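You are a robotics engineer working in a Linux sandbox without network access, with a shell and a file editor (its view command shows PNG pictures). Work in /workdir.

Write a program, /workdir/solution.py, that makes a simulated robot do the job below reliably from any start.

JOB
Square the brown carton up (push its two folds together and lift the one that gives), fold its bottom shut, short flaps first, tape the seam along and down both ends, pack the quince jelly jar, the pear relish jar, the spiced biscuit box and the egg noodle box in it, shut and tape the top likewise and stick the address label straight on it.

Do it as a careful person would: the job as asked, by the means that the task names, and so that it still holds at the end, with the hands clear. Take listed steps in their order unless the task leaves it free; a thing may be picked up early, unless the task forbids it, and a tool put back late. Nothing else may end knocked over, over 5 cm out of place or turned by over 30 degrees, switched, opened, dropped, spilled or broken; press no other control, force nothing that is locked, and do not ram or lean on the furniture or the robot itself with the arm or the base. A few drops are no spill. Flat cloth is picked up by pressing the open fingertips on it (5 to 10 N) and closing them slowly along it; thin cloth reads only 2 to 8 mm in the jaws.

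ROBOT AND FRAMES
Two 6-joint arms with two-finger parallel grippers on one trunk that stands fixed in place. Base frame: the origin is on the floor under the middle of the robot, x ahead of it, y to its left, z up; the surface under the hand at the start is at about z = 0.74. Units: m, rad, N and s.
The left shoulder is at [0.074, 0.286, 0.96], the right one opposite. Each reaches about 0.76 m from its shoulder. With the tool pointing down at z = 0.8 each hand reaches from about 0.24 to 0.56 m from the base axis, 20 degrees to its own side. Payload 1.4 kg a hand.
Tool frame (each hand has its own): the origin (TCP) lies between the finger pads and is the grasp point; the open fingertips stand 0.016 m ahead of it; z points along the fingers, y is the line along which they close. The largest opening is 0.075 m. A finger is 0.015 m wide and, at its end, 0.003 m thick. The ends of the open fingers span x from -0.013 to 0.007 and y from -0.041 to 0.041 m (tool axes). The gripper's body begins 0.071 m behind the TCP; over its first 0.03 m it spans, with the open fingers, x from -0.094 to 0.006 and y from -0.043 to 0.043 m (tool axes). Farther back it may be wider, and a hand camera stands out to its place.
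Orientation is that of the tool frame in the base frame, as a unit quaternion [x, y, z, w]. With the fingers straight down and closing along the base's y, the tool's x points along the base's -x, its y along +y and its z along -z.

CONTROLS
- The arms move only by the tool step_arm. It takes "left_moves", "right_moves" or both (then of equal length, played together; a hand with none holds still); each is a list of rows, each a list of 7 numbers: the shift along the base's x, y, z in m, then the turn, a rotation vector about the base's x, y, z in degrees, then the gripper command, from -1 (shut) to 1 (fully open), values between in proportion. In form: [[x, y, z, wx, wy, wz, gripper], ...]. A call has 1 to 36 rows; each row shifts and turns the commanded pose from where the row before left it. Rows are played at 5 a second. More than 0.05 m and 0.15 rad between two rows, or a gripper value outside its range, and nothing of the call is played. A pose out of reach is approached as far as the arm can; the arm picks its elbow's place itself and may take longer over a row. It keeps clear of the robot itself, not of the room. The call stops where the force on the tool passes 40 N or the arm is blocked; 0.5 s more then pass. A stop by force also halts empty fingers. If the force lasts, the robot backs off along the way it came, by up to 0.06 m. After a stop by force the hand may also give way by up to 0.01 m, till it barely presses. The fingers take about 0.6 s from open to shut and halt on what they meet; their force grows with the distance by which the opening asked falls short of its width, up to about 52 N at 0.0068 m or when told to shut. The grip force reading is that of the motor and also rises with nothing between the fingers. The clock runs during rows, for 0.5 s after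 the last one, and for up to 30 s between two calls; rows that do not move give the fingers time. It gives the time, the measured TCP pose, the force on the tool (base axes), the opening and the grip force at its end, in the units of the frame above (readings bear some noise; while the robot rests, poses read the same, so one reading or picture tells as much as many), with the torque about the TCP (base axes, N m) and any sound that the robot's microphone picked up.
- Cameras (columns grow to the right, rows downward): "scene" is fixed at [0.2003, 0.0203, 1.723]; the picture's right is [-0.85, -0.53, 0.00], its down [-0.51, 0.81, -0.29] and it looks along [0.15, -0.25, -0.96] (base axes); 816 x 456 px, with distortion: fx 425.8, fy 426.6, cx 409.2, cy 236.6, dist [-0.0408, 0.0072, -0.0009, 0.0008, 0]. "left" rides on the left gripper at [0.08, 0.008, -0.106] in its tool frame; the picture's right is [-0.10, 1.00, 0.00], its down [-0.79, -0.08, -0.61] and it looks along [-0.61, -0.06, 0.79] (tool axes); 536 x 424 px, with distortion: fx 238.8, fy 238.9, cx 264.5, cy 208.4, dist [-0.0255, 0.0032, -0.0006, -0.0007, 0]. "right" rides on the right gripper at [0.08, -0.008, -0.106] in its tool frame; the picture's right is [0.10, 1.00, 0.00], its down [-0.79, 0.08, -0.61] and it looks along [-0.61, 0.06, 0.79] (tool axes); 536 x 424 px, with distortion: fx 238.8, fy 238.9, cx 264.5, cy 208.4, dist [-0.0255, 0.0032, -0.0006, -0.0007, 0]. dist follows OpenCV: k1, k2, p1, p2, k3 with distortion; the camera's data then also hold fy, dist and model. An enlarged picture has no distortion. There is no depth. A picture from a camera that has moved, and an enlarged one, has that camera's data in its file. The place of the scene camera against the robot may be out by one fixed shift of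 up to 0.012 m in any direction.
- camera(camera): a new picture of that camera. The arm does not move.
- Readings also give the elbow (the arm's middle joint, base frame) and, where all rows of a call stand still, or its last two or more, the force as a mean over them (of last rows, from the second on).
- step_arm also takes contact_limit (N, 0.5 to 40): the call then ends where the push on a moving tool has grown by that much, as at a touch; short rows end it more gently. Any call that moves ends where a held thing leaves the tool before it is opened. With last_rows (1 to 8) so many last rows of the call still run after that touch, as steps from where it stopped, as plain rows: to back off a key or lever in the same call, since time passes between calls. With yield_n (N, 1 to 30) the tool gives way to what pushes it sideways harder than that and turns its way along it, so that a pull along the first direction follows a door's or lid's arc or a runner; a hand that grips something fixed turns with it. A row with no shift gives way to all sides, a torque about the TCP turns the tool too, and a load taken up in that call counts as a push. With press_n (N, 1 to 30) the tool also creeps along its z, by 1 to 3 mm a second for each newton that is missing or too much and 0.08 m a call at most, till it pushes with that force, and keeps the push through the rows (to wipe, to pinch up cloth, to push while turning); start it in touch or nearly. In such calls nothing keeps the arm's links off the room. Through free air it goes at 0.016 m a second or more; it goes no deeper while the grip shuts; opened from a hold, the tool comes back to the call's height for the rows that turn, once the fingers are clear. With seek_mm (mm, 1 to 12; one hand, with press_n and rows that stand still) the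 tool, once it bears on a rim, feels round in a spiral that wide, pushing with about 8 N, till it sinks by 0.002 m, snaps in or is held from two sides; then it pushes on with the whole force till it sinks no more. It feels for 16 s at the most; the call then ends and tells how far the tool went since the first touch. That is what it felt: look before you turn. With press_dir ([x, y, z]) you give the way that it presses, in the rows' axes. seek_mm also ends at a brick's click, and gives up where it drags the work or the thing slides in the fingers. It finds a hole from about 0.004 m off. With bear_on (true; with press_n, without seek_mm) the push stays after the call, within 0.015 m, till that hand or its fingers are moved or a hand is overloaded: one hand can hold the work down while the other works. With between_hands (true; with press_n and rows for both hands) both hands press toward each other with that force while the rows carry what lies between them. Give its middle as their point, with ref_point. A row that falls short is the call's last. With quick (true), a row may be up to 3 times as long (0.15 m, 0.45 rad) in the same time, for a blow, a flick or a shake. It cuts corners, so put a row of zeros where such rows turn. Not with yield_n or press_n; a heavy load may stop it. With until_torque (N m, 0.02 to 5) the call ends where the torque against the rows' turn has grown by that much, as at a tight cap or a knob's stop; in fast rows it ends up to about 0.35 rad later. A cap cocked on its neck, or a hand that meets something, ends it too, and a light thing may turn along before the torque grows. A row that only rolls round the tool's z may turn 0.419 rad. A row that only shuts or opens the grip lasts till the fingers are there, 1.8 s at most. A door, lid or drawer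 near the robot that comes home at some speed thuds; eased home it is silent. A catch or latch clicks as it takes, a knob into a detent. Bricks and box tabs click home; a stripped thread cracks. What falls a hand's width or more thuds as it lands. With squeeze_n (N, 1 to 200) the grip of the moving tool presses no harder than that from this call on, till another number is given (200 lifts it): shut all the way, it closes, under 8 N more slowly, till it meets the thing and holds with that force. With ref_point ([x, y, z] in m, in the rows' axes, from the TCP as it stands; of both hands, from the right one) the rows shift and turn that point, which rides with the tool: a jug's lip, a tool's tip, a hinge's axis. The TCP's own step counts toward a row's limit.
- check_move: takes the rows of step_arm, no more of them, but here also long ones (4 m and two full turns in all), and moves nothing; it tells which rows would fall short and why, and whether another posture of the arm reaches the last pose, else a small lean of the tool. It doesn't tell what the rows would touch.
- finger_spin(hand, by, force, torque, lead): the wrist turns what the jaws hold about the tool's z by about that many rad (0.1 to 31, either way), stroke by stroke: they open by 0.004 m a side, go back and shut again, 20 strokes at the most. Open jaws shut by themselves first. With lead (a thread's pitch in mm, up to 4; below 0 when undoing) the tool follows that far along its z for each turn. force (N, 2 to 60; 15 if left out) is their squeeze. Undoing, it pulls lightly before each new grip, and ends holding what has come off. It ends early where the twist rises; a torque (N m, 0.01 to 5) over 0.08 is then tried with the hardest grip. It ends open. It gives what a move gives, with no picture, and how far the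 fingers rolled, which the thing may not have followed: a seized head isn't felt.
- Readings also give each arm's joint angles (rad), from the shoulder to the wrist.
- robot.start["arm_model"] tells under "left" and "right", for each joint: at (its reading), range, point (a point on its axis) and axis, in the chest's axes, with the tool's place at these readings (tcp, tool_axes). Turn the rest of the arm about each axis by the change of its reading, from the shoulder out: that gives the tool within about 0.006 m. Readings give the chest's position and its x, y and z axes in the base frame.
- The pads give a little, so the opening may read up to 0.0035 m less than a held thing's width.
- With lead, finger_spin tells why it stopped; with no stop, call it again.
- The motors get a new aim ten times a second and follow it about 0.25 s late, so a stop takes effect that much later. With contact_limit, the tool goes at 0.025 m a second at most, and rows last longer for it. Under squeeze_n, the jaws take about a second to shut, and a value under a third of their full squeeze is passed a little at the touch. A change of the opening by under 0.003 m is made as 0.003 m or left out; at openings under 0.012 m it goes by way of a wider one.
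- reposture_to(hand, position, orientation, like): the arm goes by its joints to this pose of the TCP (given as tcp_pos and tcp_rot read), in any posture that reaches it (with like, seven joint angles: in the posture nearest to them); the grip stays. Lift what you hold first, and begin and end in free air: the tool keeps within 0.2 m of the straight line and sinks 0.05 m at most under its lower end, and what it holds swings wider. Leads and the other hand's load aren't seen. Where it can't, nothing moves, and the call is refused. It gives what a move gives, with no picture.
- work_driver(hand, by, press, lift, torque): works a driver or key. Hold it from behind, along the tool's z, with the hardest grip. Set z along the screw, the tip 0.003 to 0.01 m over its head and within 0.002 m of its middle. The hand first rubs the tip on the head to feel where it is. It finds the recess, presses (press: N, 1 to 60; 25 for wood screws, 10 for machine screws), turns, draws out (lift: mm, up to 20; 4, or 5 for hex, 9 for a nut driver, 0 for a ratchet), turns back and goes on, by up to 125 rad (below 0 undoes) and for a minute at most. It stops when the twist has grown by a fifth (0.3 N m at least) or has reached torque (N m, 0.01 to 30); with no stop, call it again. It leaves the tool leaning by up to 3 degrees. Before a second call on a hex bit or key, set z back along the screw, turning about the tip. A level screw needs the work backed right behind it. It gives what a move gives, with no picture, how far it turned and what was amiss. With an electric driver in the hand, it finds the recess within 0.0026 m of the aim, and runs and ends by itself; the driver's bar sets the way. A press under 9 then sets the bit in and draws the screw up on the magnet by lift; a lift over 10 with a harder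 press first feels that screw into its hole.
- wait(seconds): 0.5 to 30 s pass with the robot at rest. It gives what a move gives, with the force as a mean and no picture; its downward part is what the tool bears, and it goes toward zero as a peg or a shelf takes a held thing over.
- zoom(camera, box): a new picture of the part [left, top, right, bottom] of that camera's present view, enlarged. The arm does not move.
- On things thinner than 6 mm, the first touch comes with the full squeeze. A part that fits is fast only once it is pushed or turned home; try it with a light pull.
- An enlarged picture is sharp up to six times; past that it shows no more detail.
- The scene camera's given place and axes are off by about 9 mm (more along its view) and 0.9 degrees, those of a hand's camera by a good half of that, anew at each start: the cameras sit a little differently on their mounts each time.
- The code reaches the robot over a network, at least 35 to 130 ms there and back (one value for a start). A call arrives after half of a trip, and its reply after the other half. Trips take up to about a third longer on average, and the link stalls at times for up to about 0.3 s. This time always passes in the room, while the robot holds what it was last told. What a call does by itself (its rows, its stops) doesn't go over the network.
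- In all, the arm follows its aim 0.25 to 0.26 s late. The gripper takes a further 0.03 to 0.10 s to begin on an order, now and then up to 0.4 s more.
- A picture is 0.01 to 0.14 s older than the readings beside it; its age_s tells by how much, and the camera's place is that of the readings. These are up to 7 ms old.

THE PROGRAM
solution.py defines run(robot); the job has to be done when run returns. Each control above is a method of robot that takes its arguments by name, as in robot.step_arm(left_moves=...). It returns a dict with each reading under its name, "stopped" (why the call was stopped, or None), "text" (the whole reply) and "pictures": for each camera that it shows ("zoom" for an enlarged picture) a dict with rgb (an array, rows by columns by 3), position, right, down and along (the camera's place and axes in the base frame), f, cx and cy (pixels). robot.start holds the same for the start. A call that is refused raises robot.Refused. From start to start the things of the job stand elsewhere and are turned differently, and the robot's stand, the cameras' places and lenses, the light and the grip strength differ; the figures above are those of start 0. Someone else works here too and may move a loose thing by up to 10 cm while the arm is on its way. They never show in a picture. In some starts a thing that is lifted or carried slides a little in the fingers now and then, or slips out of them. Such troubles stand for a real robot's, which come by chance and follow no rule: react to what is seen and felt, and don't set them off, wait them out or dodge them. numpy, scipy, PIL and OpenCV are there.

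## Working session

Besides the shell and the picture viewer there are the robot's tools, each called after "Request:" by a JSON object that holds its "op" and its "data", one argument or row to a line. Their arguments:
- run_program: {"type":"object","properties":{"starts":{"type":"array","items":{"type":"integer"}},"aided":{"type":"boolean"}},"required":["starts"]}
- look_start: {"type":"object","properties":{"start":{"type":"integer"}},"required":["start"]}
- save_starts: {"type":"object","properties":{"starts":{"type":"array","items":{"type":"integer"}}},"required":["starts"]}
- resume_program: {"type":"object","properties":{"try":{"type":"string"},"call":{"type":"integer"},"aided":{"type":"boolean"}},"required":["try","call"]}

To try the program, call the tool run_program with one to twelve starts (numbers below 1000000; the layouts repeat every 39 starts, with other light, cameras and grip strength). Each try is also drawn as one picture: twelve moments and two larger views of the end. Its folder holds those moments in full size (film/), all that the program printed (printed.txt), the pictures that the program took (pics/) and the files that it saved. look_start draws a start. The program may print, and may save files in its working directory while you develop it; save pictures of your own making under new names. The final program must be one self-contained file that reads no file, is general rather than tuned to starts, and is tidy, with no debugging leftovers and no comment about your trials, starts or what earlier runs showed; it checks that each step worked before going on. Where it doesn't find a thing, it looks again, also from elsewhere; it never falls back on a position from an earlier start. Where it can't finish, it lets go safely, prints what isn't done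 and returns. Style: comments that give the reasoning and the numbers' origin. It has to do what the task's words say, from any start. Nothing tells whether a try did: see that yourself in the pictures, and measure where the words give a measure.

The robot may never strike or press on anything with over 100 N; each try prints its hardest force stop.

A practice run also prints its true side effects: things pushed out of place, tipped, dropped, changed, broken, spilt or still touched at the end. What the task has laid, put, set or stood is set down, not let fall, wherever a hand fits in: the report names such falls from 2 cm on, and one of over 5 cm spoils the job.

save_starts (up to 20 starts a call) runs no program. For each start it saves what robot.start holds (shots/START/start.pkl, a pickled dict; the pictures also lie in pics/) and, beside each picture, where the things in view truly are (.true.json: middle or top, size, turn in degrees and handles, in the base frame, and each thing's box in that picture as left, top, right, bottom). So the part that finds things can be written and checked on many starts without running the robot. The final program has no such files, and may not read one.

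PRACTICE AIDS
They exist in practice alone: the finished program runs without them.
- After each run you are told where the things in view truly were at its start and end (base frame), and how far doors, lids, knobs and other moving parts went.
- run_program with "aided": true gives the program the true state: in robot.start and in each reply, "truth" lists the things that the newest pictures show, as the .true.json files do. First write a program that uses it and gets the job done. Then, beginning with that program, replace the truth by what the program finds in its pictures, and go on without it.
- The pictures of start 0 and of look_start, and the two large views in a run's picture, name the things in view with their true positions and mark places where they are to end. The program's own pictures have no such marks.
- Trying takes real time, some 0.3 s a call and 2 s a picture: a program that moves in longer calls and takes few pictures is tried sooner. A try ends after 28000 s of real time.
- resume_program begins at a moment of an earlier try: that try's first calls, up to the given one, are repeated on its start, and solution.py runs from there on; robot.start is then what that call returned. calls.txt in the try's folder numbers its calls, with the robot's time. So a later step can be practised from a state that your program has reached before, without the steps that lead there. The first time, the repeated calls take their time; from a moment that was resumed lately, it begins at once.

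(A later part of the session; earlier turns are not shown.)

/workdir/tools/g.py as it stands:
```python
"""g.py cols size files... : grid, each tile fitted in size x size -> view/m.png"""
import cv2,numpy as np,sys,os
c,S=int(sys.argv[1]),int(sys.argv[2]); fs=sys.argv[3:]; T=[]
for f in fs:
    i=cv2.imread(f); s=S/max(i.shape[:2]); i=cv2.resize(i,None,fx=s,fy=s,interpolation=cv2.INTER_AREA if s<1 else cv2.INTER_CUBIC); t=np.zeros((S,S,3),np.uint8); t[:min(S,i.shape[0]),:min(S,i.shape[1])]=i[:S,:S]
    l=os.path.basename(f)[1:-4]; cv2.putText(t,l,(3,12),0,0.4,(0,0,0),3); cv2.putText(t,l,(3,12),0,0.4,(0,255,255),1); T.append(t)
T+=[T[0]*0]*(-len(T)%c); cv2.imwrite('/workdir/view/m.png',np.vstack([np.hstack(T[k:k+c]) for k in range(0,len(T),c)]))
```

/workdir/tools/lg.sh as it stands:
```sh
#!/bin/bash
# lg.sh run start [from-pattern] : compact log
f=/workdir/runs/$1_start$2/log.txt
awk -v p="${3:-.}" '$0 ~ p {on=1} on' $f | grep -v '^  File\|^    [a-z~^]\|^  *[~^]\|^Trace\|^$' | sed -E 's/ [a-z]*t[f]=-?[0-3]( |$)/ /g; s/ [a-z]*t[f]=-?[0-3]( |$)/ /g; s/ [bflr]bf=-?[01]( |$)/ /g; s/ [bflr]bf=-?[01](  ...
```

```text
truly, at the start (base frame, m): brown carton middle [0.457, -0.115, 0.742], turned -87.0 degrees; quince jelly jar middle [0.306, 0.169, 0.782], turned -83.0 degrees; brown carton inside top [0.413, -0.117, 0.811], turned -87.0 degrees; pear relish jar middle [0.317, 0.074, 0.782], turned -83.0 degrees; spiced biscuit box middle [0.39, 0.183, 0.776], turned -83.0 degrees; egg noodle box middle [0.402, 0.073, 0.781], turned -83.0 degrees; address label middle [0.515, 0.145, 0.823], turned -83.0 degrees; brown carton left bottom flap middle [0.375, -0.092, 0.748], turned to 0.0 degrees (shut 90.0, open 0.0); brown carton front bottom flap middle [0.372, -0.119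, 0.742], turned to 0.0 degrees (shut 90.0, open 0.0); parts board middle [0.44, 0.136, 0.744], turned -83.0 degrees; brown carton back bottom flap middle [0.378, -0.254, 0.75], turned to 0.0 degrees (shut 90.0, open 0.0); brown carton left wall middle [0.456, -0.088, 0.748], turned to 2.0 degrees (shut 90.0, open 0.0); brown carton right bottom flap middle [0.383, -0.281, 0.744], turned to -0.0 degrees (shut 90.0, open 0.0); brown carton back wall middle [0.463, -0.25, 0.75], turned to 178.0 degrees (shut 90.0, open 0.0); label feeder middle [0.541, 0.148, 0.785], turned -83.0 degrees; brown carton right wall middle [0.464, -0.278, 0.744], turned to 2.0 degrees (shut 90.0, open 0.0)
truly, at the end (base frame, m): brown carton middle [0.476, -0.183, 0.792], turned -91.0 degrees; blue tape gun middle [0.425, -0.5, 0.777], turned -3.0 degrees; parts board middle [0.426, -0.501, 0.744], turned -93.0 degrees; brown carton right top flap middle [0.404, -0.247, 0.839], turned to 89.6 degrees (shut 90.0, open 0.0); brown carton right wall middle [0.405, -0.281, 0.792], turned to 87.8 degrees (shut 90.0, open 0.0); brown carton back top flap middle [0.372, -0.186, 0.844], turned to 89.1 degrees (shut 90.0, open 0.0); brown carton back wall middle [0.338, -0.185, 0.792], turned to 92.2 degrees (shut 90.0, open 0.0)
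truly, parts that move: brown carton left bottom flap turns from 90 (shut) to 0 (open) degrees: 0 at the start, 0 to 95.1 on the way, 89.6 at the end; brown carton front bottom flap turns from 90 (shut) to 0 (open) degrees: 0 at the start, -1.2 to 90.3 on the way, 90 at the end; brown carton back bottom flap turns from 90 (shut) to 0 (open) degrees: 0 at the start, -1.5 to 90.3 on the way, 90 at the end; brown carton left wall turns from 90 (shut) to 0 (open) degrees: 2 at the start, 2 to 135 on the way, 87.8 at the end; brown carton right bottom flap turns from 90 (shut) to 0 (open) degrees: -0 at the start, -3 to 94.3 on the way, 89.7 at the end; brown carton back wall turns from 90 (shut) to 0 (open) degrees: 178 at the start, 45 to 178 on the way, 92.2 at the end; brown carton right wall turns from 90 (shut) to 0 (open) degrees: 2 at the start, 2 to 135 on the way, 87.8 at the end; brown carton left top flap turns from 90 (shut) to 0 (open) degrees: 0 at the start, -2.1 to 90.5 on the way, 89.6 at the end
tape_end: stopped in row 3 (left hand): the held thing left the tool; the commanded pose is now the measured one
pack_next: stopped in row 5 (right hand): the held thing left the tool; the commanded pose is now the measured one
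pack_next: stopped in row 5 (left hand): the held thing left the tool; the commanded pose is now the measured one
take_label: the label feeder is not to be seen
take_label: the label feeder is not to be seen
take_label: the label feeder is not to be seen
take_label: the label feeder is not to be seen
take_label: the label feeder is not to be seen
take_label: the label feeder is not to be seen
Not done: stick the label on; take the hands away
call 1268 t=1943

start 114: the program ran to its end; ended at 1569 s after 1051 calls; force stops 0; side effects: none; picture: runs/056_start114/film.png
truly, at the start (base frame, m): brown carton middle [0.408, -0.169, 0.742], turned -89.0 degrees; quince jelly jar middle [0.309, 0.12, 0.782], turned -93.0 degrees; brown carton inside top [0.363, -0.169, 0.811], turned -89.0 degrees; pear relish jar middle [0.304, 0.024, 0.782], turned -93.0 degrees; spiced biscuit box middle [0.394, 0.119, 0.776], turned -93.0 degrees; egg noodle box middle [0.388, 0.009, 0.781], turned -93.0 degrees; address label middle [0.511, 0.06, 0.823], turned -93.0 degrees; brown carton front bottom flap middle [0.322, -0.17, 0.742], turned to 0.0 degrees (shut 90.0, open 0.0); brown carton left bottom flap middle [0.326, -0.142, 0.748], turned to 0.0 degrees (shut 90.0, open 0.0); brown carton back bottom flap middle [0.324, -0.305, 0.75], turned to 0.0 degrees (shut 90.0, open 0.0); brown carton left wall middle [0.407, -0.141, 0.748], turned to 2.0 degrees (shut 90.0, open 0.0); brown carton back wall middle [0.409, -0.304, 0.75], turned to 178.0 degrees (shut 90.0, open 0.0); brown carton left top flap middle [0.488, -0.141, 0.748], turned to 0.0 degrees (shut 90.0, open 0.0); brown carton front top flap middle [0.493, -0.168, 0.742], turned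 to 0.0 degrees (shut 90.0, open 0.0); brown carton back top flap middle [0.494, -0.303, 0.75], turned to 0.0 degrees (shut 90.0, open 0.0); parts board middle [0.436, 0.065, 0.744], turned -93.0 degrees
truly, at the end (base frame, m): brown carton middle [0.494, -0.189, 0.792], turned -88.0 degrees; quince jelly jar middle [0.464, -0.149, 0.781], turned -51.0 degrees; address label middle [0.419, -0.193, 0.845], turned -178.0 degrees; blue tape gun middle [0.431, -0.518, 0.777], turned -12.0 degrees; parts board middle [0.435, -0.523, 0.744], turned -101.0 degrees; brown carton right top flap middle [0.426, -0.255, 0.839], turned to 89.8 degrees (shut 90.0, open 0.0); brown carton right wall middle [0.428, -0.29, 0.792], turned to 88.8 degrees (shut 90.0, open 0.0); brown carton back top flap middle [0.39, -0.195, 0.843], turned to 90.2 degrees (shut 90.0, open 0.0); brown carton back wall middle [0.355, -0.197, 0.792], turned to 91.2 degrees (shut 90.0, open 0.0); brown carton front top flap middle [0.459, -0.19, 0.843], turned to 90.2 degrees (shut 90.0, open 0.0)
truly, parts that move: brown carton front bottom flap turns from 90 (shut) to 0 (open) degrees: 0 at the start, -2.4 to 90.3 on the way, 90 at the end; brown carton left bottom flap turns from 90 (shut) to 0 (open) degrees: 0 at the start, 0 to 95.7 on the way, 89.6 at the end; brown carton back bottom flap turns from 90 (shut) to 0 (open) degrees: 0 at the start, -2.8 to 90.2 on the way, 90 at the end; brown carton left wall turns from 90 (shut) to 0 (open) degrees: 2 at the start, 2 to 135 on the way, 88.8 at the end; brown carton back wall turns from 90 (shut) to 0 (open) degrees: 178 at the start, 45 to 178 on the way, 91.2 at the end; brown carton left top flap turns from 90 (shut) to 0 (open) degrees: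 0 at the start, -1.8 to 93.3 on the way, 89.8 at the end; brown carton front top flap turns from 90 (shut) to 0 (open) degrees: 0 at the start, -1.6 to 90.3 on the way, 90.2 at the end; brown carton back top flap turns from 90 (shut) to 0 (open) degrees: 0 at the start, -0.4 to 90.3 on the way, 90.2 at the end
The job is done.
call 1051 t=1569

start 116: the program ran to its end; ended at 1901 s after 1185 calls; force stops 0; side effects: none; picture: runs/056_start116/film.png
truly, at the start (base frame, m): quince jelly jar middle [0.315, 0.083, 0.782], turned -98.0 degrees; brown carton inside top [0.341, -0.259, 0.811], turned -63.0 degrees; pear relish jar middle [0.302, -0.012, 0.782], turned -98.0 degrees; spiced biscuit box middle [0.4, 0.076, 0.776], turned -98.0 degrees; egg noodle box middle [0.385, -0.033, 0.781], turned -98.0 degrees; address label middle [0.512, 0.008, 0.823], turned -98.0 degrees; brown carton left bottom flap middle [0.296, -0.251, 0.748], turned to 0.0 degrees (shut 90.0, open 0.0); brown carton left wall middle [0.368, -0.214, 0.748], turned to 2.0 degrees (shut 90.0, open 0.0); brown carton front bottom flap middle [0.305, -0.277, 0.742], turned to 0.0 degrees (shut 90.0, open 0.0); brown carton left top flap middle [0.441, -0.177, 0.748], turned to 0.0 degrees (shut 90.0, open 0.0); brown carton front top flap middle [0.457, -0.199, 0.742], turned to 0.0 degrees (shut 90.0, open 0.0); brown carton back bottom flap middle [0.367, -0.397, 0.75], turned to 0.0 degrees (shut 90.0, open 0.0); brown carton back wall middle [0.443, -0.358, 0.75], turned to 178.0 degrees (shut 90.0, open 0.0); brown carton back top flap middle [0.518, -0.319, 0.75], turned to 0.0 degrees (shut 90.0, open 0.0); parts board middle [0.437, 0.018, 0.744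], turned -98.0 degrees; label feeder middle [0.537, 0.005, 0.785], turned -98.0 degrees
truly, at the end (base frame, m): brown carton middle [0.498, -0.24, 0.792], turned -94.0 degrees; pear relish jar middle [0.394, -0.197, 0.781], turned 118.0 degrees; address label middle [0.429, -0.239, 0.845], turned 178.0 degrees; brown carton right top flap middle [0.423, -0.3, 0.839], turned to 89.9 degrees (shut 90.0, open 0.0); brown carton right wall middle [0.422, -0.335, 0.792], turned to 87.7 degrees (shut 90.0, open 0.0); blue tape gun middle [0.416, -0.583, 0.777], turned -5.0 degrees; brown carton back top flap middle [0.393, -0.238, 0.843], turned to 90.2 degrees (shut 90.0, open 0.0); parts board middle [0.418, -0.582, 0.744], turned -95.0 degrees; brown carton back wall middle [0.359, -0.236, 0.792], turned to 92.3 degrees (shut 90.0, open 0.0); brown carton front top flap middle [0.463, -0.238, 0.843], turned to 90.2 degrees (shut 90.0, open 0.0); brown carton left top flap middle [0.434, -0.176, 0.839], turned to 89.9 degrees (shut 90.0, open 0.0)
truly, parts that move: brown carton left bottom flap turns from 90 (shut) to 0 (open) degrees: 0 at the start, -0.1 to 95.4 on the way, 89.6 at the end; brown carton left wall turns from 90 (shut) to 0 (open) degrees: 2 at the start, 2 to 135 on the way, 87.7 at the end; brown carton front bottom flap turns from 90 (shut) to 0 (open) degrees: 0 at the start, -0.7 to 90.3 on the way, 90 at the end; brown carton left top flap turns from 90 (shut) to 0 (open) degrees: 0 at the start, -1.4 to 95.3 on the way, 89.9 at the end; brown carton front top flap turns from 90 (shut) to 0 (open) degrees: 0 at the start, -1.3 to 90.4 on the way, 90.2 at the end; brown carton back bottom flap turns from 90 (shut) to 0 (open) degrees: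 0 at the start, -3.8 to 90.3 on the way, 90 at the end; brown carton back wall turns from 90 (shut) to 0 (open) degrees: 178 at the start, 45 to 178 on the way, 92.3 at the end; brown carton back top flap turns from 90 (shut) to 0 (open) degrees: 0 at the start, -0.4 to 90.3 on the way, 90.2 at the end
pack_next: stopped in row 6 (right hand): the held thing left the tool; the commanded pose is now the measured one
tape_end: stopped in row 2 (left hand): the held thing left the tool; the commanded pose is now the measured one
The job is done.
call 1185 t=1901
```

```bash
cd /workdir
for s in 85 98 82; do echo "== $s"; W=210 tools/lg.sh 056 $s "ck return_gun" | head -14; done
```

```text
== 85
[1132 1720s] == ck return_gun
[1135 1720s] SEE q=0.54 n=3 0s d=[-2. -1.] p=[0.42 -0.18 0.843] yaw=-90.7 skew=-1.1 folds=[92, 95, 88, 95] | C=[0.496, -0.17, 0.792] yaw=-91 tilt=90 bbf=90 btf=90 ftf=90 ltf=90 lw=88 rbf=90 rtf=90 <take_label:2
[1137 1720s] TROUBLE op.feeder) | ~~~~~~~~~^^^^^^^^^^^^^ | File "solution.py", line 2955, in _find | before = thing.place; r = _find0(self, thing, *a) | ~~~~~~^^^^^^^^^^^^^^^^^ | File "solution.py", line 1465, 
[1138 1720s] NOTE trouble l: F=[-0.1 -0.5 -0.2] err=[-1. 3. -3.] w=0.0389 r: F=[0.2 -0.2 2.3] err=[-3. 2. -4.] w=0.0458 C=[0.496, -0.17, 0.792] yaw=-91 tilt=90 bbf=90 btf=90 ftf=90 ltf=90 lw=88 rbf=90 rtf=90
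[1144 1736s] SEE q=0.50 n=1 0s d=[-5. -3.] p=[0.414 -0.183 0.843] yaw=-86.6 skew=-1.1 folds=[91, 94, 88, 93] | C=[0.496, -0.17, 0.792] yaw=-91 tilt=90 btf=90 rtf=90 <take_stock:2786>
[1144 1736s] choose l 1.40 #31/60 az=-54 tilt=45 x=[-0.4 0.6 -0.7] 0.0s <face:1388>
[1147 1741s] SEE q=0.55 n=2 0s d=[6. 7.] p=[0.42 -0.177 0.843] yaw=-90.8 skew=-1.1 folds=[92, 94, 90, 98] | C=[0.496, -0.17, 0.792] yaw=-91 tilt=90 bbf=90 btf=90 ftf=90 ltf=90 lw=88 rbf=90 rtf=90 <take_stock:27
[1151 1749s] SEE q=0.46 n=1 0s d=[-4. -5.] p=[0.416 -0.182 0.843] yaw=-87.3 skew=-1.1 folds=[92, 94, 90, 98] | C=[0.496, -0.17, 0.792] yaw=-91 tilt=90 btf=90 rtf=90 <take_label:2635>
[1152 1749s] TROUBLE op.feeder) | ~~~~~~~~~^^^^^^^^^^^^^ | File "solution.py", line 2955, in _find | before = thing.place; r = _find0(self, thing, *a) | ~~~~~~^^^^^^^^^^^^^^^^^ | File "solution.py", line 1465, 
[1153 1749s] NOTE trouble l: F=[-0.1 0. -1.1] err=[1. 1. 2.] w=0.0530 r: F=[-0. 0.2 1.3] err=[-2. 1. -1.] w=0.0597 C=[0.496, -0.17, 0.792] yaw=-91 tilt=90 btf=90 rtf=90
[1157 1754s] SEE q=0.47 n=1 0s d=[0. 0.] p=[0.416 -0.182 0.843] yaw=-87.5 skew=-1.1 folds=[91, 91, 90, 98] | C=[0.496, -0.17, 0.792] yaw=-91 tilt=90 btf=90 rbf=90 rtf=90 <take_stock:2786>
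[1157 1754s] choose l 1.40 #31/60 az=-54 tilt=45 x=[-0.4 0.6 -0.7] 0.0s <face:1388>
[1160 1760s] SEE q=0.56 n=2 0s d=[3. 5.] p=[0.419 -0.177 0.843] yaw=-91.0 skew=-1.1 folds=[94, 92, 90, 99] | C=[0.496, -0.17, 0.792] yaw=-91 tilt=90 bbf=90 btf=90 ftf=90 ltf=90 lw=88 rbf=90 rtf=90 <take_stock:2
[1164 1768s] SEE q=0.50 n=1 0s d=[-2. -5.] p=[0.417 -0.181 0.843] yaw=-88.4 skew=-1.1 folds=[94, 92, 90, 99] | C=[0.496, -0.17, 0.792] yaw=-91 tilt=90 btf=90 rbf=90 rtf=90 <take_label:2635>
== 98
[1192 1833s] == ck return_gun
[1195 1833s] SEE q=0.56 n=3 0s d=[-0. -1.] p=[0.412 -0.18 0.843] yaw=-90.3 skew=-2.9 folds=[90, 90, 90, 90] | C=[0.476, -0.183, 0.792] yaw=-91 tilt=90 bbf=90 btf=89 fbf=90 ftf=89 lbf=90 ltf=90 lw=88 <take_label
[1197 1833s] TROUBLE op.feeder) | ~~~~~~~~~^^^^^^^^^^^^^ | File "solution.py", line 2955, in _find | before = thing.place; r = _find0(self, thing, *a) | ~~~~~~^^^^^^^^^^^^^^^^^ | File "solution.py", line 1465, 
[1198 1833s] NOTE trouble l: F=[-0.2 0.3 -0.1] err=[0. 0. -2.] w=0.0389 r: F=[-0.1 -0.2 1.7] err=[1. 4. -5.] w=0.0455 C=[0.476, -0.183, 0.792] yaw=-91 tilt=90 bbf=90 btf=89 fbf=90 ftf=89 lbf=90 ltf=90 lw=88
[1204 1847s] SEE q=0.59 n=1 0s d=[2. 1.] p=[0.414 -0.179 0.843] yaw=-91.5 skew=-2.9 folds=[93, 91, 90, 91] | C=[0.476, -0.183, 0.792] yaw=-91 tilt=90 btf=89 rbf=90 rtf=90 <take_stock:2786>
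[1204 1847s] choose l 1.40 #31/60 az=-54 tilt=45 x=[-0.4 0.6 -0.7] 0.0s <face:1388>
[1207 1853s] SEE q=0.53 n=2 0s d=[-2. 2.] p=[0.412 -0.177 0.843] yaw=-89.4 skew=-2.9 folds=[93, 90, 90, 90] | C=[0.476, -0.183, 0.792] yaw=-91 tilt=90 bbf=90 btf=89 fbf=90 ftf=89 lbf=90 ltf=90 lw=88 rbf=90 rtf=
[1211 1861s] SEE q=0.52 n=1 0s d=[0. -1.] p=[0.413 -0.178 0.843] yaw=-90.1 skew=-2.9 folds=[93, 90, 90, 90] | C=[0.476, -0.183, 0.792] yaw=-91 tilt=90 btf=89 rbf=90 rtf=90 <take_label:2635>
[1212 1861s] TROUBLE op.feeder) | ~~~~~~~~~^^^^^^^^^^^^^ | File "solution.py", line 2955, in _find | before = thing.place; r = _find0(self, thing, *a) | ~~~~~~^^^^^^^^^^^^^^^^^ | File "solution.py", line 1465, 
[1213 1861s] NOTE trouble l: F=[0. -0.5 1. ] err=[-0. 0. -1.] w=0.0530 r: F=[-0.3 0.5 2. ] err=[-2. 1. -2.] w=0.0596 C=[0.476, -0.183, 0.792] yaw=-91 tilt=90 btf=89 rbf=90 rtf=90
[1217 1866s] SEE q=0.57 n=1 0s d=[1. 1.] p=[0.414 -0.177 0.843] yaw=-88.9 skew=-2.9 folds=[92, 95, 85, 98] | C=[0.476, -0.183, 0.792] yaw=-91 tilt=90 btf=89 rbf=90 rtf=90 <take_stock:2786>
[1217 1866s] choose l 1.40 #31/60 az=-53 tilt=45 x=[-0.4 0.6 -0.7] 0.0s <face:1388>
[1220 1872s] SEE q=0.58 n=2 0s d=[-1. -1.] p=[0.413 -0.177 0.843] yaw=-89.8 skew=-2.9 folds=[97, 96, 88, 102] | C=[0.476, -0.183, 0.792] yaw=-91 tilt=90 bbf=90 btf=89 fbf=90 ftf=89 lbf=90 ltf=90 lw=88 rbf=90 rt
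[1224 1880s] SEE q=0.58 n=1 0s d=[0. 1.] p=[0.413 -0.176 0.843] yaw=-88.6 skew=-2.9 folds=[97, 96, 88, 102] | C=[0.476, -0.183, 0.792] yaw=-91 tilt=90 btf=89 rbf=90 rtf=90 <take_label:2635>
== 82
[1132 1687s] == ck return_gun
[1135 1687s] SEE q=0.46 n=3 0s d=[-4. 3.] p=[0.415 -0.137 0.843] yaw=-87.4 skew=0.6 folds=[90, 90, 90, 90] | C=[0.495, -0.131, 0.792] yaw=-87 tilt=90 bbf=90 btf=90 ftf=90 lbf=90 ltf=90 lw=90 <take_label:2635>
[1137 1687s] TROUBLE op.feeder) | ~~~~~~~~~^^^^^^^^^^^^^ | File "solution.py", line 2955, in _find | before = thing.place; r = _find0(self, thing, *a) | ~~~~~~^^^^^^^^^^^^^^^^^ | File "solution.py", line 1465, 
[1138 1687s] NOTE trouble l: F=[0.2 -0.2 0.2] err=[-2. 1. -2.] w=0.0398 r: F=[0.2 -0.1 -1.3] err=[-1. -1. 1.] w=0.0458 C=[0.495, -0.131, 0.792] yaw=-87 tilt=90 bbf=90 btf=90 ftf=90 lbf=90 ltf=90 lw=90
[1144 1701s] SEE q=0.58 n=1 0s d=[1. -1.] p=[0.415 -0.138 0.843] yaw=-87.2 skew=0.6 folds=[89, 90, 90, 90] | C=[0.495, -0.131, 0.792] yaw=-87 tilt=90 btf=90 rtf=90 <take_stock:2786>
[1144 1701s] choose l 1.40 #31/60 az=-51 tilt=45 x=[-0.4 0.5 -0.7] 0.0s <face:1388>
[1147 1706s] SEE q=0.54 n=2 0s d=[-1. 1.] p=[0.414 -0.137 0.843] yaw=-87.2 skew=0.6 folds=[88, 91, 90, 91] | C=[0.495, -0.131, 0.792] yaw=-87 tilt=90 bbf=90 btf=90 fbf=90 ftf=90 lbf=90 ltf=90 lw=90 rtf=90 <take
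[1151 1714s] SEE q=0.56 n=1 0s d=[0. -1.] p=[0.415 -0.138 0.843] yaw=-87.4 skew=0.6 folds=[88, 91, 90, 91] | C=[0.495, -0.131, 0.792] yaw=-87 tilt=90 btf=90 rtf=90 <take_label:2635>
[1153 1714s] FIND the label feeder q=0.72 [0.492 0.187 -1.607] moved [1. -0. -0.] <take_label:2636>
[1153 1714s] label 1.0 left 0 30 (0, 0)
[1157 1722s] FIND the label feeder q=0.53 [0.492 0.187 -1.652] moved [-1. -0. -0.] <take_label:2644>
[1166 1732s] NOTE label l: F=[-2. 1. 1.1] err=[2. -1. 1.] w=0.0005 r: F=[0.1 -0.3 -1.3] err=[-1. 2. 2.] w=0.0598 C=[0.495, -0.131, 0.792] yaw=-87 tilt=90 btf=90 fbf=90 ftf=90 lbf=90 ltf=90 lw=90
[1169 1740s] NOTE over l: F=[0.3 -0.2 -0. ] err=[-0. -1. 3.] w=0.0005 r: F=[0.1 -0.3 -1.3] err=[-1. 2. 2.] w=0.0598 C=[0.495, -0.131, 0.792] yaw=-87 tilt=90 bbf=90 btf=90 ftf=90 lbf=90 ltf=90 lw=90 rtf=90
[1171 1740s] == ck take_label
```

```bash
cd /workdir; W=230 tools/lg.sh 056 94 "ck find_goods" | grep -v "^.*choose" | head -60
```

```text
[651 1078s] == ck find_goods
[651 1078s] direct a jar 1.16
[654 1086s] FIND a jar q=0.58 [0.386 0.028 0. ] moved [2. 1. 0.] <pick_up:2029>
[663 1096s] NOTE grip l: F=[0.1 0.2 -0.3] err=[-1. -2. 1.] w=0.0749 r: F=[0.1 -0.1 0.5] err=[1. -0. -1.] w=0.0497 C=[0.412, -0.212, 0.792] yaw=2 tilt=90 fbf=90 lbf=90 lw=87
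[666 1103s] STOP stopped in row 11 (right hand): the held thing left the tool; the commanded pose is now the measured one <go:1348 put_in:2495>
[666 1103s] TROUBLE grip is None else {arm: grip}) | ~~~~~~~~~~~~~^^^^^^^^^^^^^^^^^^^^^^^^^^^^^^^^^^^^^^^^^^^^^^^^^^^^^^^^^^ | File "solution.py", line 352, in play | raise Stopped(reply["stopped"] or "a pose was out of reach") | 
[667 1103s] NOTE trouble l: F=[-0. -0. -0.] err=[0. 0. 0.] w=0.0749 r: F=[0. -0. -0.] err=[0. 0. 0.] w=0.0140 C=[0.412, -0.212, 0.792] yaw=2 tilt=90 fbf=90 lbf=90 lw=87
[669 1106s] AIM left [0. 0. 0. 0.1 -0.3 -0. ] time_s: 1105.5 left_tcp_pos: [0.1959, 0.496, 1.04] left_tcp_rot: [-0.459, 0.878, 0.063, 0.121] left_
[671 1108s] AIM right [-0. -0.9 -0. -0.8 -0. 0. ] time_s: 1107.7 left_tcp_pos: [0.1975, 0.4973, 1.0379] left_tcp_rot: [-0.458, 0.878, 0.063, 0.119] le
[674 1113s] SEE q=0.62 n=2 0s d=[-0. -0.] p=[0.411 -0.271 0.843] yaw=-176.5 skew=-3.0 folds=[0, 1, 0, 3] | C=[0.412, -0.212, 0.792] yaw=2 tilt=90 bbf=90 lbf=90 lw=87 <take_stock:2786>
[678 1119s] SEE q=0.54 n=3 0s d=[-2. -1.] p=[0.41 -0.272 0.843] yaw=-176.1 skew=-3.0 folds=[-2, 3, 0, 4] | C=[0.412, -0.212, 0.792] yaw=2 tilt=90 fbf=90 lbf=90 lw=87 <take_stock:2789>
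[679 1119s] FIND the biscuit box q=0.71 [0.468 0.033 92.175] moved [-0. -0. 0.] <find_goods:2540>
[681 1119s] FIND the noodle box q=0.60 [0.471 -0.076 92.286] moved [1. 0. -0.] <find_goods:2540>
[682 1119s] FIND a jar q=0.62 [0.387 -0.068 0. ] moved [0. -0. 0.] <find_goods:2540>
[683 1119s] FIND a jar q=0.63 [0.387 -0.068 0. ] moved [-11. -30. 61.] <find_goods:2540>
[686 1129s] direct the noodle box 1.09
[689 1136s] FIND the noodle box q=0.61 [0.471 -0.077 91.867] moved [1. -1. -0.] <pick_up:2029>
[700 1148s] NOTE grip l: F=[0.3 0.3 -2.6] err=[-1. 0. 3.] w=0.0749 r: F=[-0.1 -0.2 2. ] err=[-3. -0. -4.] w=0.0585 C=[0.412, -0.212, 0.792] yaw=2 tilt=90 bbf=90 fbf=90 lbf=90 lw=87 
[705 1156s] HELD q=0.68 n=2 slid=[-0.6 10.3 -1. ] +-[1.4 2. 1.6] w=0.0585 F=[-0.4 -0.1 1.2] <_held:2965>
[707 1156s] SEE q=0.50 n=2 0s d=[1. -2.] p=[0.41 -0.274 0.843] yaw=-176.4 skew=-3.0 folds=[-2, 3, 0, 5] | C=[0.412, -0.212, 0.792] yaw=2 tilt=90 fbf=90 lw=87 rbf=90 <put_in:2499>
[712 1164s] NOTE in l: F=[0.3 0.3 -2.8] err=[-1. 1. 3.] w=0.0749 r: F=[0.2 0. -1.2] err=[1. 1. 1.] w=0.0585 C=[0.412, -0.212, 0.792] yaw=2 tilt=90 bbf=90 fbf=90 lbf=90 rbf=90
[715 1167s] NOTE left l: F=[0.3 0.3 -2.8] err=[-1. 1. 3.] w=0.0749 r: F=[0.4 0.2 -2.3] err=[1. 1. 4.] w=0.0686 C=[0.412, -0.212, 0.792] yaw=2 tilt=90 bbf=90 fbf=90 lbf=90 rbf=90
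[716 1170s] == ck pack_next
[716 1170s] direct a jar 1.01
[720 1180s] FIND a jar q=0.69 [0.39 -0.068 0. ] moved [3. -0. 0.] <pick_up:2029>
[731 1192s] NOTE grip l: F=[0.3 0.3 -2.8] err=[-1. 1. 3.] w=0.0749 r: F=[0.1 -0.2 0. ] err=[1. 1. -0.] w=0.0493 C=[0.412, -0.212, 0.792] yaw=2 tilt=90 fbf=90 lbf=90 lw=87
[736 1199s] HELD q=0.70 n=2 slid=[1.5 0.8 -1.4] +-[1.2 1.7 1.7] w=0.0493 F=[0.1 0.1 -0.3] <_held:2965>
[738 1199s] SEE q=0.57 n=2 0s d=[-0. 3.] p=[0.41 -0.271 0.843] yaw=-176.5 skew=-3.0 folds=[-2, 3, 0, 3] | C=[0.412, -0.212, 0.792] yaw=2 tilt=90 bbf=90 lbf=90 lw=87 <put_in:2499>
[743 1206s] NOTE in l: F=[0.3 0.3 -3. ] err=[-1. 0. 4.] w=0.0749 r: F=[-0.1 0. 0.7] err=[1. -0. -1.] w=0.0493 C=[0.412, -0.212, 0.792] yaw=2 tilt=90 bbf=90 fbf=90 lbf=90 lw=87 rbf=90
[746 1210s] NOTE left l: F=[0.3 0.3 -3. ] err=[-1. 0. 4.] w=0.0749 r: F=[0. -0.2 0.3] err=[0. 0. -1.] w=0.0583 C=[0.41, -0.214, 0.792] yaw=1 tilt=90 bbf=90 fbf=90 lbf=90 lw=87 rbf=90
[747 1214s] == ck pack_next
[747 1214s] direct a jar 1.3
[759 1232s] TROUBLE nd(thing, arm): | ~~~~~~~~~^^^^^^^^^^^^ | File "solution.py", line 2955, in _find | before = thing.place; r = _find0(self, thing, *a) | ~~~~~~^^^^^^^^^^^^^^^^^ | File "solution.py", line 1465, in find | raise T
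[760 1232s] NOTE trouble l: F=[0.3 0.3 -3. ] err=[-1. 0. 4.] w=0.0749 r: F=[0. -0.1 0.2] err=[1. 1. -1.] w=0.0733 C=[0.41, -0.214, 0.792] yaw=1 tilt=90 fbf=90 lbf=90 lw=87
[765 1242s] SEE q=0.65 n=2 0s d=[-2. -3.] p=[0.408 -0.274 0.843] yaw=-177.9 skew=-3.0 folds=[-1, 1, 0, 3] | C=[0.41, -0.214, 0.792] yaw=1 tilt=90 bbf=90 lbf=90 lw=87 <take_stock:2786>
[769 1249s] SEE q=0.56 n=3 0s d=[-2. -1.] p=[0.407 -0.274 0.843] yaw=-177.7 skew=-3.0 folds=[-2, 2, 0, 4] | C=[0.41, -0.214, 0.792] yaw=1 tilt=90 fbf=90 lbf=90 lw=87 <take_stock:2789>
[770 1249s] FIND the biscuit box q=0.69 [0.468 0.033 92.175] moved [0. 0. -0.] <find_goods:2540>
[780 1256s] TROUBLE (good, shop.left) | ~~~~~~~~~^^^^^^^^^^^^^^^^^ | File "solution.py", line 2955, in _find | before = thing.place; r = _find0(self, thing, *a) | ~~~~~~^^^^^^^^^^^^^^^^^ | File "solution.py", line 1465, in find | 
[781 1256s] NOTE trouble l: F=[0.1 -0.1 0.1] err=[1. 0. -1.] w=0.0749 r: F=[-0.2 0. -0.1] err=[1. 0. 1.] w=0.0733 C=[0.41, -0.214, 0.792] yaw=1 tilt=90 fbf=90 lbf=90 lw=87 
[786 1265s] SEE q=0.64 n=2 0s d=[1. 1.] p=[0.408 -0.273 0.843] yaw=-177.9 skew=-3.0 folds=[-1, 1, 0, 2] | C=[0.41, -0.214, 0.792] yaw=1 tilt=90 bbf=90 lbf=90 lw=87 <take_stock:2786>
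[790 1271s] SEE q=0.56 n=3 0s d=[-1. 0.] p=[0.407 -0.273 0.843] yaw=-177.6 skew=-3.0 folds=[-1, 2, 0, 3] | C=[0.41, -0.214, 0.792] yaw=1 tilt=90 fbf=90 lbf=90 lw=87 <take_stock:2789>
[791 1271s] FIND the biscuit box q=0.69 [0.469 0.033 92.176] moved [0. 0. 0.] <find_goods:2540>
[801 1279s] TROUBLE (good, shop.left) | ~~~~~~~~~^^^^^^^^^^^^^^^^^ | File "solution.py", line 2955, in _find | before = thing.place; r = _find0(self, thing, *a) | ~~~~~~^^^^^^^^^^^^^^^^^ | File "solution.py", line 1465, in find | 
[802 1279s] NOTE trouble l: F=[0.4 -0.3 -0.6] err=[-1. 0. 1.] w=0.0749 r: F=[-0. 0.2 1.2] err=[-1. 1. -2.] w=0.0733 C=[0.41, -0.214, 0.792] yaw=1 tilt=90 fbf=90 lbf=90 lw=87 
[807 1288s] SEE q=0.66 n=2 0s d=[0. 1.] p=[0.407 -0.272 0.843] yaw=-177.7 skew=-3.0 folds=[-1, 1, 1, 2] | C=[0.41, -0.214, 0.792] yaw=1 tilt=90 bbf=90 lbf=90 lw=87 <take_stock:2786>
[811 1294s] SEE q=0.55 n=3 0s d=[-1. -1.] p=[0.407 -0.273 0.843] yaw=-177.6 skew=-3.0 folds=[-1, 2, 1, 3] | C=[0.41, -0.214, 0.792] yaw=1 tilt=90 fbf=90 lbf=90 lw=87 <take_stock:2789>
[812 1294s] FIND the biscuit box q=0.70 [0.468 0.033 91.909] moved [-0. -0. -0.] <find_goods:2540>
[822 1302s] TROUBLE (good, shop.left) | ~~~~~~~~~^^^^^^^^^^^^^^^^^ | File "solution.py", line 2955, in _find | before = thing.place; r = _find0(self, thing, *a) | ~~~~~~^^^^^^^^^^^^^^^^^ | File "solution.py", line 1465, in find | 
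[823 1302s] NOTE trouble l: F=[0.7 -0.6 -1.5] err=[-1. -1. 2.] w=0.0749 r: F=[-0. -0.1 0.6] err=[0. 0. -2.] w=0.0733 C=[0.41, -0.214, 0.792] yaw=1 tilt=90 fbf=90 lbf=90 lw=87 
[828 1310s] SEE q=0.63 n=2 0s d=[1. -0.] p=[0.408 -0.273 0.843] yaw=-177.8 skew=-3.0 folds=[-1, 1, 0, 3] | C=[0.41, -0.214, 0.792] yaw=1 tilt=90 bbf=90 lbf=90 lw=87 <take_stock:2786>
[832 1317s] SEE q=0.53 n=3 0s d=[-0. -2.] p=[0.407 -0.275 0.843] yaw=-177.8 skew=-3.0 folds=[-1, 1, -1, 4] | C=[0.41, -0.214, 0.792] yaw=1 tilt=90 fbf=90 lbf=90 lw=87 <take_stock:2789>
[833 1317s] FIND the biscuit box q=0.72 [0.468 0.033 91.9 ] moved [0. -0. -0.] <find_goods:2540>
[843 1325s] TROUBLE (good, shop.left) | ~~~~~~~~~^^^^^^^^^^^^^^^^^ | File "solution.py", line 2955, in _find | before = thing.place; r = _find0(self, thing, *a) | ~~~~~~^^^^^^^^^^^^^^^^^ | File "solution.py", line 1465, in find | 
[844 1325s] NOTE trouble l: F=[0.5 -0.6 -1.1] err=[-0. 1. 1.] w=0.0749 r: F=[0.2 -0.1 -1.3] err=[0. -2. 2.] w=0.0733 C=[0.41, -0.214, 0.792] yaw=1 tilt=90 fbf=90 lbf=90 lw=87 
[849 1333s] SEE q=0.66 n=2 0s d=[-1. 3.] p=[0.407 -0.272 0.843] yaw=-177.7 skew=-3.0 folds=[-1, 2, 1, 2] | C=[0.41, -0.214, 0.792] yaw=1 tilt=90 bbf=90 lbf=90 lw=87 <take_stock:2786>
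[853 1340s] SEE q=0.57 n=3 0s d=[-0. -1.] p=[0.407 -0.274 0.843] yaw=-177.4 skew=-3.0 folds=[-1, 2, 0, 3] | C=[0.41, -0.214, 0.792] yaw=1 tilt=90 fbf=90 lbf=90 lw=87 <take_stock:2789>
[854 1340s] FIND the biscuit box q=0.68 [0.468 0.033 91.836] moved [0. -0. -0.] <find_goods:2540>
[864 1348s] TROUBLE (good, shop.left) | ~~~~~~~~~^^^^^^^^^^^^^^^^^ | File "solution.py", line 2955, in _find | before = thing.place; r = _find0(self, thing, *a) | ~~~~~~^^^^^^^^^^^^^^^^^ | File "solution.py", line 1465, in find | 
[865 1348s] NOTE trouble l: F=[0.4 -0.5 -0.6] err=[-0. 1. -0.] w=0.0749 r: F=[-0.3 0.1 0.7] err=[1. 0. -0.] w=0.0733 C=[0.41, -0.214, 0.792] yaw=1 tilt=90 fbf=90 lbf=90 lw=87 
[865 1348s] == ck pack_next
```

```bash
cd /workdir; ls -l --time-style=full-iso solution.py runs/056_start*/log.txt | cut -c30-; ls runs/056_start85/k11[3-5]* runs/056_start94/k06[6-8]*; python3 tools/g.py 2 640 runs/056_start85/k1138_trouble.jpg runs/056_start98/k1198_trouble.jpg runs/056_start94/k0667_trouble.jpg runs/056_start94/k0781_trouble.jpg; cat src/e_sight.py | sed -n 1,220p
```

```text
81 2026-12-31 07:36:39.442652613 +0000 runs/056_start106/log.txt
10 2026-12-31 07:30:27.767300510 +0000 runs/056_start109/log.txt
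92 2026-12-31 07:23:27.467396909 +0000 runs/056_start114/log.txt
36 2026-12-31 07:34:03.635295272 +0000 runs/056_start116/log.txt
91 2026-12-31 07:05:47.045863791 +0000 runs/056_start50/log.txt
52 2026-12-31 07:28:28.946450398 +0000 runs/056_start81/log.txt
76 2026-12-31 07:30:00.107299188 +0000 runs/056_start82/log.txt
70 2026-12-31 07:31:48.186144067 +0000 runs/056_start85/log.txt
14 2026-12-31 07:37:01.619319338 +0000 runs/056_start88/log.txt
11 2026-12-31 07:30:54.719525126 +0000 runs/056_start91/log.txt
62 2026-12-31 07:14:17.007392271 +0000 runs/056_start94/log.txt
35 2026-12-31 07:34:58.184908417 +0000 runs/056_start98/log.txt
76 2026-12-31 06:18:33.458452533 +0000 solution.py
runs/056_start85/k1135_fit.jpg
runs/056_start85/k1138_trouble.jpg
runs/056_start85/k1144_fit.jpg
runs/056_start85/k1147_fit.jpg
runs/056_start85/k1151_fit.jpg
runs/056_start85/k1153_trouble.jpg
runs/056_start85/k1157_fit.jpg
runs/056_start94/k0663_grip.jpg
runs/056_start94/k0667_trouble.jpg
runs/056_start94/k0674_fit.jpg
runs/056_start94/k0678_fit.jpg


# ---------------------------------------------------------------- seeing
# Every thing has a model of boxes and cans. It is first sought by its colour in a map of the
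# table, and its edges are then fitted to those in the pictures of any or all of the cameras.

def tints(rgb):
    """ln(red / green), ln(blue / green) and ln(green); shade changes little but the last."""
    red, green, blue = np.moveaxis(np.log(rgb.astype(np.float32) + 8), -1, 0)
    return np.stack([red - green, blue - green, green], -1)


# Ranges of the three tints, wide enough for sun, shade and the cameras' colour casts.
PAINTS = {
    "table": ((-0.3, 0.07), (-0.45, -0.07), (3.2, 5.6)),
    "tan": ((0.09, 0.75), (-0.95, -0.2), (3.0, 9)),
    "jar": ((0.05, 9), (-9, -0.65), (0, 9)),
    "red": ((0.85, 9), (-9, 0.1), (0, 9)),
    "card": ((-0.02, 0.2), (-0.28, 0.1), (4.4, 9)),
    "lid": ((-0.04, 0.7), (-9, 0.04), (2.5, 9)),
    "teal": ((-9, -0.35), (-0.55, 0.2), (2.4, 9)),
    "purple": ((0.2, 9), (0.3, 9), (0, 9)),
    "blue": ((-1.2, -0.02), (0.08, 9), (2.9, 9)),
    "orange": ((0.04, 1.2), (-9, -0.12), (3.0, 9)),
    "white": ((-0.08, 0.16), (-0.18, 0.15), (5.0, 9)),
    "black": ((-0.2, 0.3), (-0.3, 0.3), (0, 4.65)),
    "glare": ((-0.1, 0.2), (-0.3, 0.2), (5.3, 9)),
}


def painted(colours, paint):
    """How surely (0 to 1) tints are of a paint."""
    if paint == "not table":
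        return 1 - painted(colours, "table")
    if paint.startswith("glossy "):
        return np.maximum(painted(colours, paint.split()[1]), painted(colours, "glare"))
    low, high = np.array(PAINTS[paint], np.float32).T
    inside = np.minimum(colours - low, high - colours) / np.float32([0.05, 0.08, 0.3])
    return np.clip(0.5 + inside, 0, 1).prod(-1)


def colours_at(view, pixels):
    return tints(cv2.remap(view.rgb, pixels.astype(np.float32), None, cv2.INTER_LINEAR, borderMode=cv2.BORDER_REPLICATE))


def visible(view, points, others=()):
    """Which points are in the picture and hidden neither by an arm nor by the shapes others."""
    pixels = view.project(points)
    shown = ((pixels > 2) & (pixels < np.subtract(view.size, 3))).all(1)
    away = points[shown] - view.pose.p
    depth = np.linalg.norm(away, axis=1)
    rays = away / depth[:, None]
    to_balls = view.blockers[:, :3] - view.pose.p
    along = rays @ to_balls.T
    free = ~((along > 0) & (along < depth[:, None])
             & ((to_balls ** 2).sum(1) - along ** 2 < view.blockers[:, 3] ** 2)).any(1)
    for shape in others:
        free &= shape.cast(view.pose.p, rays)[0] > depth - 0.006
    shown[shown] = free & (rays @ view.pose.R[:, 2] > 0.3)
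    return shown


CELL = 0.005
MAP = np.stack(np.meshgrid(np.arange(0.1, 0.95, CELL), np.arange(-0.95, 0.55, CELL), indexing="ij"), -1)


def colour_map(views, paints, height):
    """For each cell of the map, at a height, the share of the views that show one of the paints."""
    points = np.dstack([MAP, np.full(MAP.shape[:2], height)])
    total, count = np.zeros(MAP.shape[:2]), np.full(MAP.shape[:2], 0.3)
    for view in views:
        shown = visible(view, points[::2, ::2].reshape(-1, 3)).reshape(points[::2, ::2].shape[:2])
        shown = np.kron(shown, np.ones((2, 2)))[:len(MAP), :MAP.shape[1]] * (1 if view.arm else 2)
        colours = colours_at(view, view.project(points))
        total += shown * np.max([painted(colours, paint) for paint in paints], 0)
        count += shown
    return (total / count).astype(np.float32)


def patches(shares, size, yaws, near=None, reach=9, count=4):
    """The (x, y, yaw) at which a rectangle best covers a patch of a map and nothing around it."""
    cells = np.arange(-int(norm(size) / 2 / CELL) - 5, int(norm(size) / 2 / CELL) + 6) * CELL
    grid = np.stack(np.meshgrid(cells, cells, indexing="ij"), -1)
    scores = []
    for yaw in yaws:
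        beyond = (np.abs(grid @ rot(Z, yaw)[:2, :2]) - np.divide(size, 2)).max(-1)
        inside, ring = beyond < 0, (beyond > 0.004) & (beyond < 0.022)
        scores.append(cv2.filter2D(shares, -1, inside / inside.sum() - 0.7 * ring / ring.sum()))
    scores, found = np.array(scores), []
    if near is not None:
        scores[:, np.linalg.norm(MAP - near[:2], axis=-1) > reach] = -9
    for _ in range(count):
        k, i, j = np.unravel_index(scores.argmax(), scores.shape)
        if scores[k, i, j] > 0.15:
            found.append(vec(*MAP[i, j], yaws[k]))
        scores[:, np.linalg.norm(MAP - MAP[i, j], axis=-1) < min(0.04, 0.8 * min(size))] = -9
    return found


def border(shares, width, nearest, farthest):
    """The (x, y, yaw) of the line, about along y, behind which the shares rise the most, and by how much."""
    grid = np.stack(np.meshgrid(np.arange(-0.08, 0.081, CELL), np.arange(-width / 2, width / 2, CELL), indexing="ij"), -1)
    found = []
    for yaw in np.arange(-6, 6.1, 0.5):
        behind = grid @ vec(cos(yaw), sin(yaw))
        kernel = np.clip(behind / CELL, -1, 1) * (np.abs(behind) < 0.02)
        rise = cv2.filter2D(shares, -1, 2 * kernel / np.abs(kernel).sum(), borderType=cv2.BORDER_CONSTANT)
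        rise[(MAP[..., 0] < nearest) | (MAP[..., 0] > farthest)] = 0
        found.append(((*MAP.reshape(-1, 2)[rise.argmax()], yaw), rise.max()))
    return max(found, key=lambda f: f[1])


class Outline:
    """The edges of a model that one view can show, and the picture's edges across each of them."""

    STEP = 0.0005

    def __init__(self, view, shapes, others, spacing):
        self.view, eye = view, view.pose.p
        edges = [shape.edges(eye, spacing) for shape in shapes]
        self.shares = [shares for shares, _ in edges]
        points, along = self.place(shapes), np.vstack([along for _, along in edges])
        depth = np.linalg.norm(points - eye, axis=1)
        side = np.cross((points - eye) / depth[:, None], along)
        length = np.linalg.norm(side, axis=1)
        side /= length[:, None] + 1e-9
        # A ray on either side of an edge tells if it is an outline, a crease, or hidden.
        hits = []
        for sign in (-1, 1):
            rays = (points + 0.0005 * sign * side - eye) / depth[:, None]
            depths, normals = map(np.array, zip(*(shape.cast(eye, rays) for shape in shapes)))
            first, each = depths.argmin(0), np.arange(len(rays))
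            hits.append((depths[first, each] - depth, normals[first, each], first))
        (gap_a, normal_a, part_a), (gap_b, normal_b, part_b) = hits
        paints = np.array([shape.paint or "" for shape in shapes])
        smooth = ((np.maximum(gap_a, gap_b) < 0.007) & ((normal_a * normal_b).sum(1) > 0.9)
                  & (paints[part_a] == paints[part_b]))
        paints = paints[np.where(gap_a < gap_b, part_a, part_b)]
        self.kept = ((np.abs(np.minimum(gap_a, gap_b)) < 0.007) & ~smooth & (length > 0.25) & (paints != "")
                     & visible(view, points, others))
        rim = np.maximum(gap_a, gap_b) > 1
        self.side = (side * np.where(gap_a < gap_b, 1, -1)[:, None])[self.kept]
        self.points, self.along, self.paints, self.rim = (a[self.kept] for a in (points, along, paints, rim))
        self.weights = np.where(rim, 1, 0.5)[self.kept] * length[self.kept]
        self.pixel = float(np.median(depth)) / view.f

    def place(self, shapes):
        return np.vstack([shape.pose @ (shares * shape.half) for shape, shares in zip(shapes, self.shares)])

    def profiles(self, reach, blur):
        """For each point, how well an edge of the picture fits at each offset across the outline."""
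        view, count = self.view, round(reach / self.STEP)
        pixels = view.project(self.points)
        across = (view.project(self.points + self.STEP * self.side) - pixels)[:, None] * np.arange(-count, count + 1)[:, None]
        colours = np.mean([colours_at(view, view.project(self.points + slide * self.along)[:, None] + across)
                           for slide in (-0.002, -0.0007, 0.0007, 0.002)], 0)
        half = max(1, round(self.pixel / self.STEP))
        change = np.roll(colours, half, 1) - np.roll(colours, -half, 1)
        strength = cv2.blur((change ** 2 * np.float32([3, 3, 1])).sum(-1), (half | 1, 1))
        peaks = (strength >= np.roll(strength, 1, 1)) & (strength > np.roll(strength, -1, 1))
        peaks[:, :half + 1] = peaks[:, -half - 1:] = False
        own = np.zeros(strength.shape, np.float32)
        for paint in set(self.paints):
            own[self.paints == paint] = painted(colours[self.paints == paint], paint)
        inner, outer = np.roll(own, 2 * half + 1, 1), np.roll(own, -2 * half - 1, 1)
        fitting = peaks * strength / (strength + 0.02) * (0.15 + 0.85 * inner) * (1 - 0.35 * outer * self.rim[:, None])
        width = math.hypot(blur, 0.6 * self.pixel) / self.STEP
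        bell = np.exp(-0.5 * (np.arange(-int(3 * width), int(3 * width) + 1) / width) ** 2)
        spread = fitting * 0
        for offset, height in enumerate(bell, -int(3 * width)):
            spread = np.maximum(spread, height * np.roll(fitting, offset, 1))
        return spread


class Fit:
    """The values at which model(values), a list of shapes, best fits the views' edges.

    spread is how far each value may be from the guess. quality is the share of the model's
    visible edges that were found, evidence their length beyond what chance would give, and doubt
    how far each value could still be out."""

    def __init__(self, model, guess, spread, views, others=(), spacing=0.008):
        guess, spread = np.array(guess, float), np.array(spread, float)
        self.values, self.quality, self.evidence, self.doubt = guess, 0.0, 0.0, spread
        chance = np.random.default_rng(0)
        for share, blur in ((1, 0.003), (0.35, 0.0016), (0.12, 0.0009)):
            shapes = model(self.values)
            self.outlines = [o for o in (Outline(view, shapes, others, spacing) for view in views) if len(o.points) > 5]
            if not self.outlines:
                return
            nudged = [model(self.values + 0.01 * step) for step in np.diag(spread)]
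            slopes = np.vstack([np.transpose([((o.place(n)[o.kept] - o.points) * o.side).sum(1) / 0.01 for n in nudged])
                                for o in self.outlines])
            reach = min(0.07, 0.007 + 2.2 * share * np.linalg.norm(slopes, axis=1).max())
            profiles = np.vstack([o.profiles(reach, blur) for o in self.outlines])
            weights = np.concatenate([o.weights / math.sqrt(1 + o.pixel / 0.001) for o in self.outlines])
            length, weights = weights.sum() * spacing, weights / weights.sum()
            rows, so_far = np.arange(len(profiles)), (self.values - guess) / spread

            def found(steps):
                columns = np.rint(steps @ slopes.T / Outline.STEP).astype(int) + profiles.shape[1] // 2
                return profiles[rows, np.clip(columns, 0, profiles.shape[1] - 1)]

            # Random search, narrowing on the best few; a slight pull keeps unseen values at the guess.
            steps = chance.normal(size=(int(2500 * share), len(guess))) * share
            steps[0] = 0
            for scale in share * 0.6 * 0.68 ** np.arange(9):
                scores = found(steps) @ weights - 0.003 * ((steps + so_far) ** 2).sum(1)
                best = steps[np.argsort(-scores)[:12]]
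                jitter = chance.normal(size=(30, 12, len(guess))) * (chance.random((30, 12, len(guess))) < 0.55)
                steps = np.vstack([best, *(best + scale * jitter)])
            self.values = self.values + best[0] * spread
        support = found(best[:1])[0] * weights
        self.quality = float(support.sum())
        self.evidence = length * (self.quality - 0.2)
        # Each 3 cm of edge that was found counts as one measurement good to 1.5 mm.
        knowledge = (slopes.T * support) @ slopes * length / 0.03 / 0.0015 ** 2
        self.doubt = spread * np.sqrt(np.diag(np.linalg.inv(knowledge + np.eye(len(guess)))))
```

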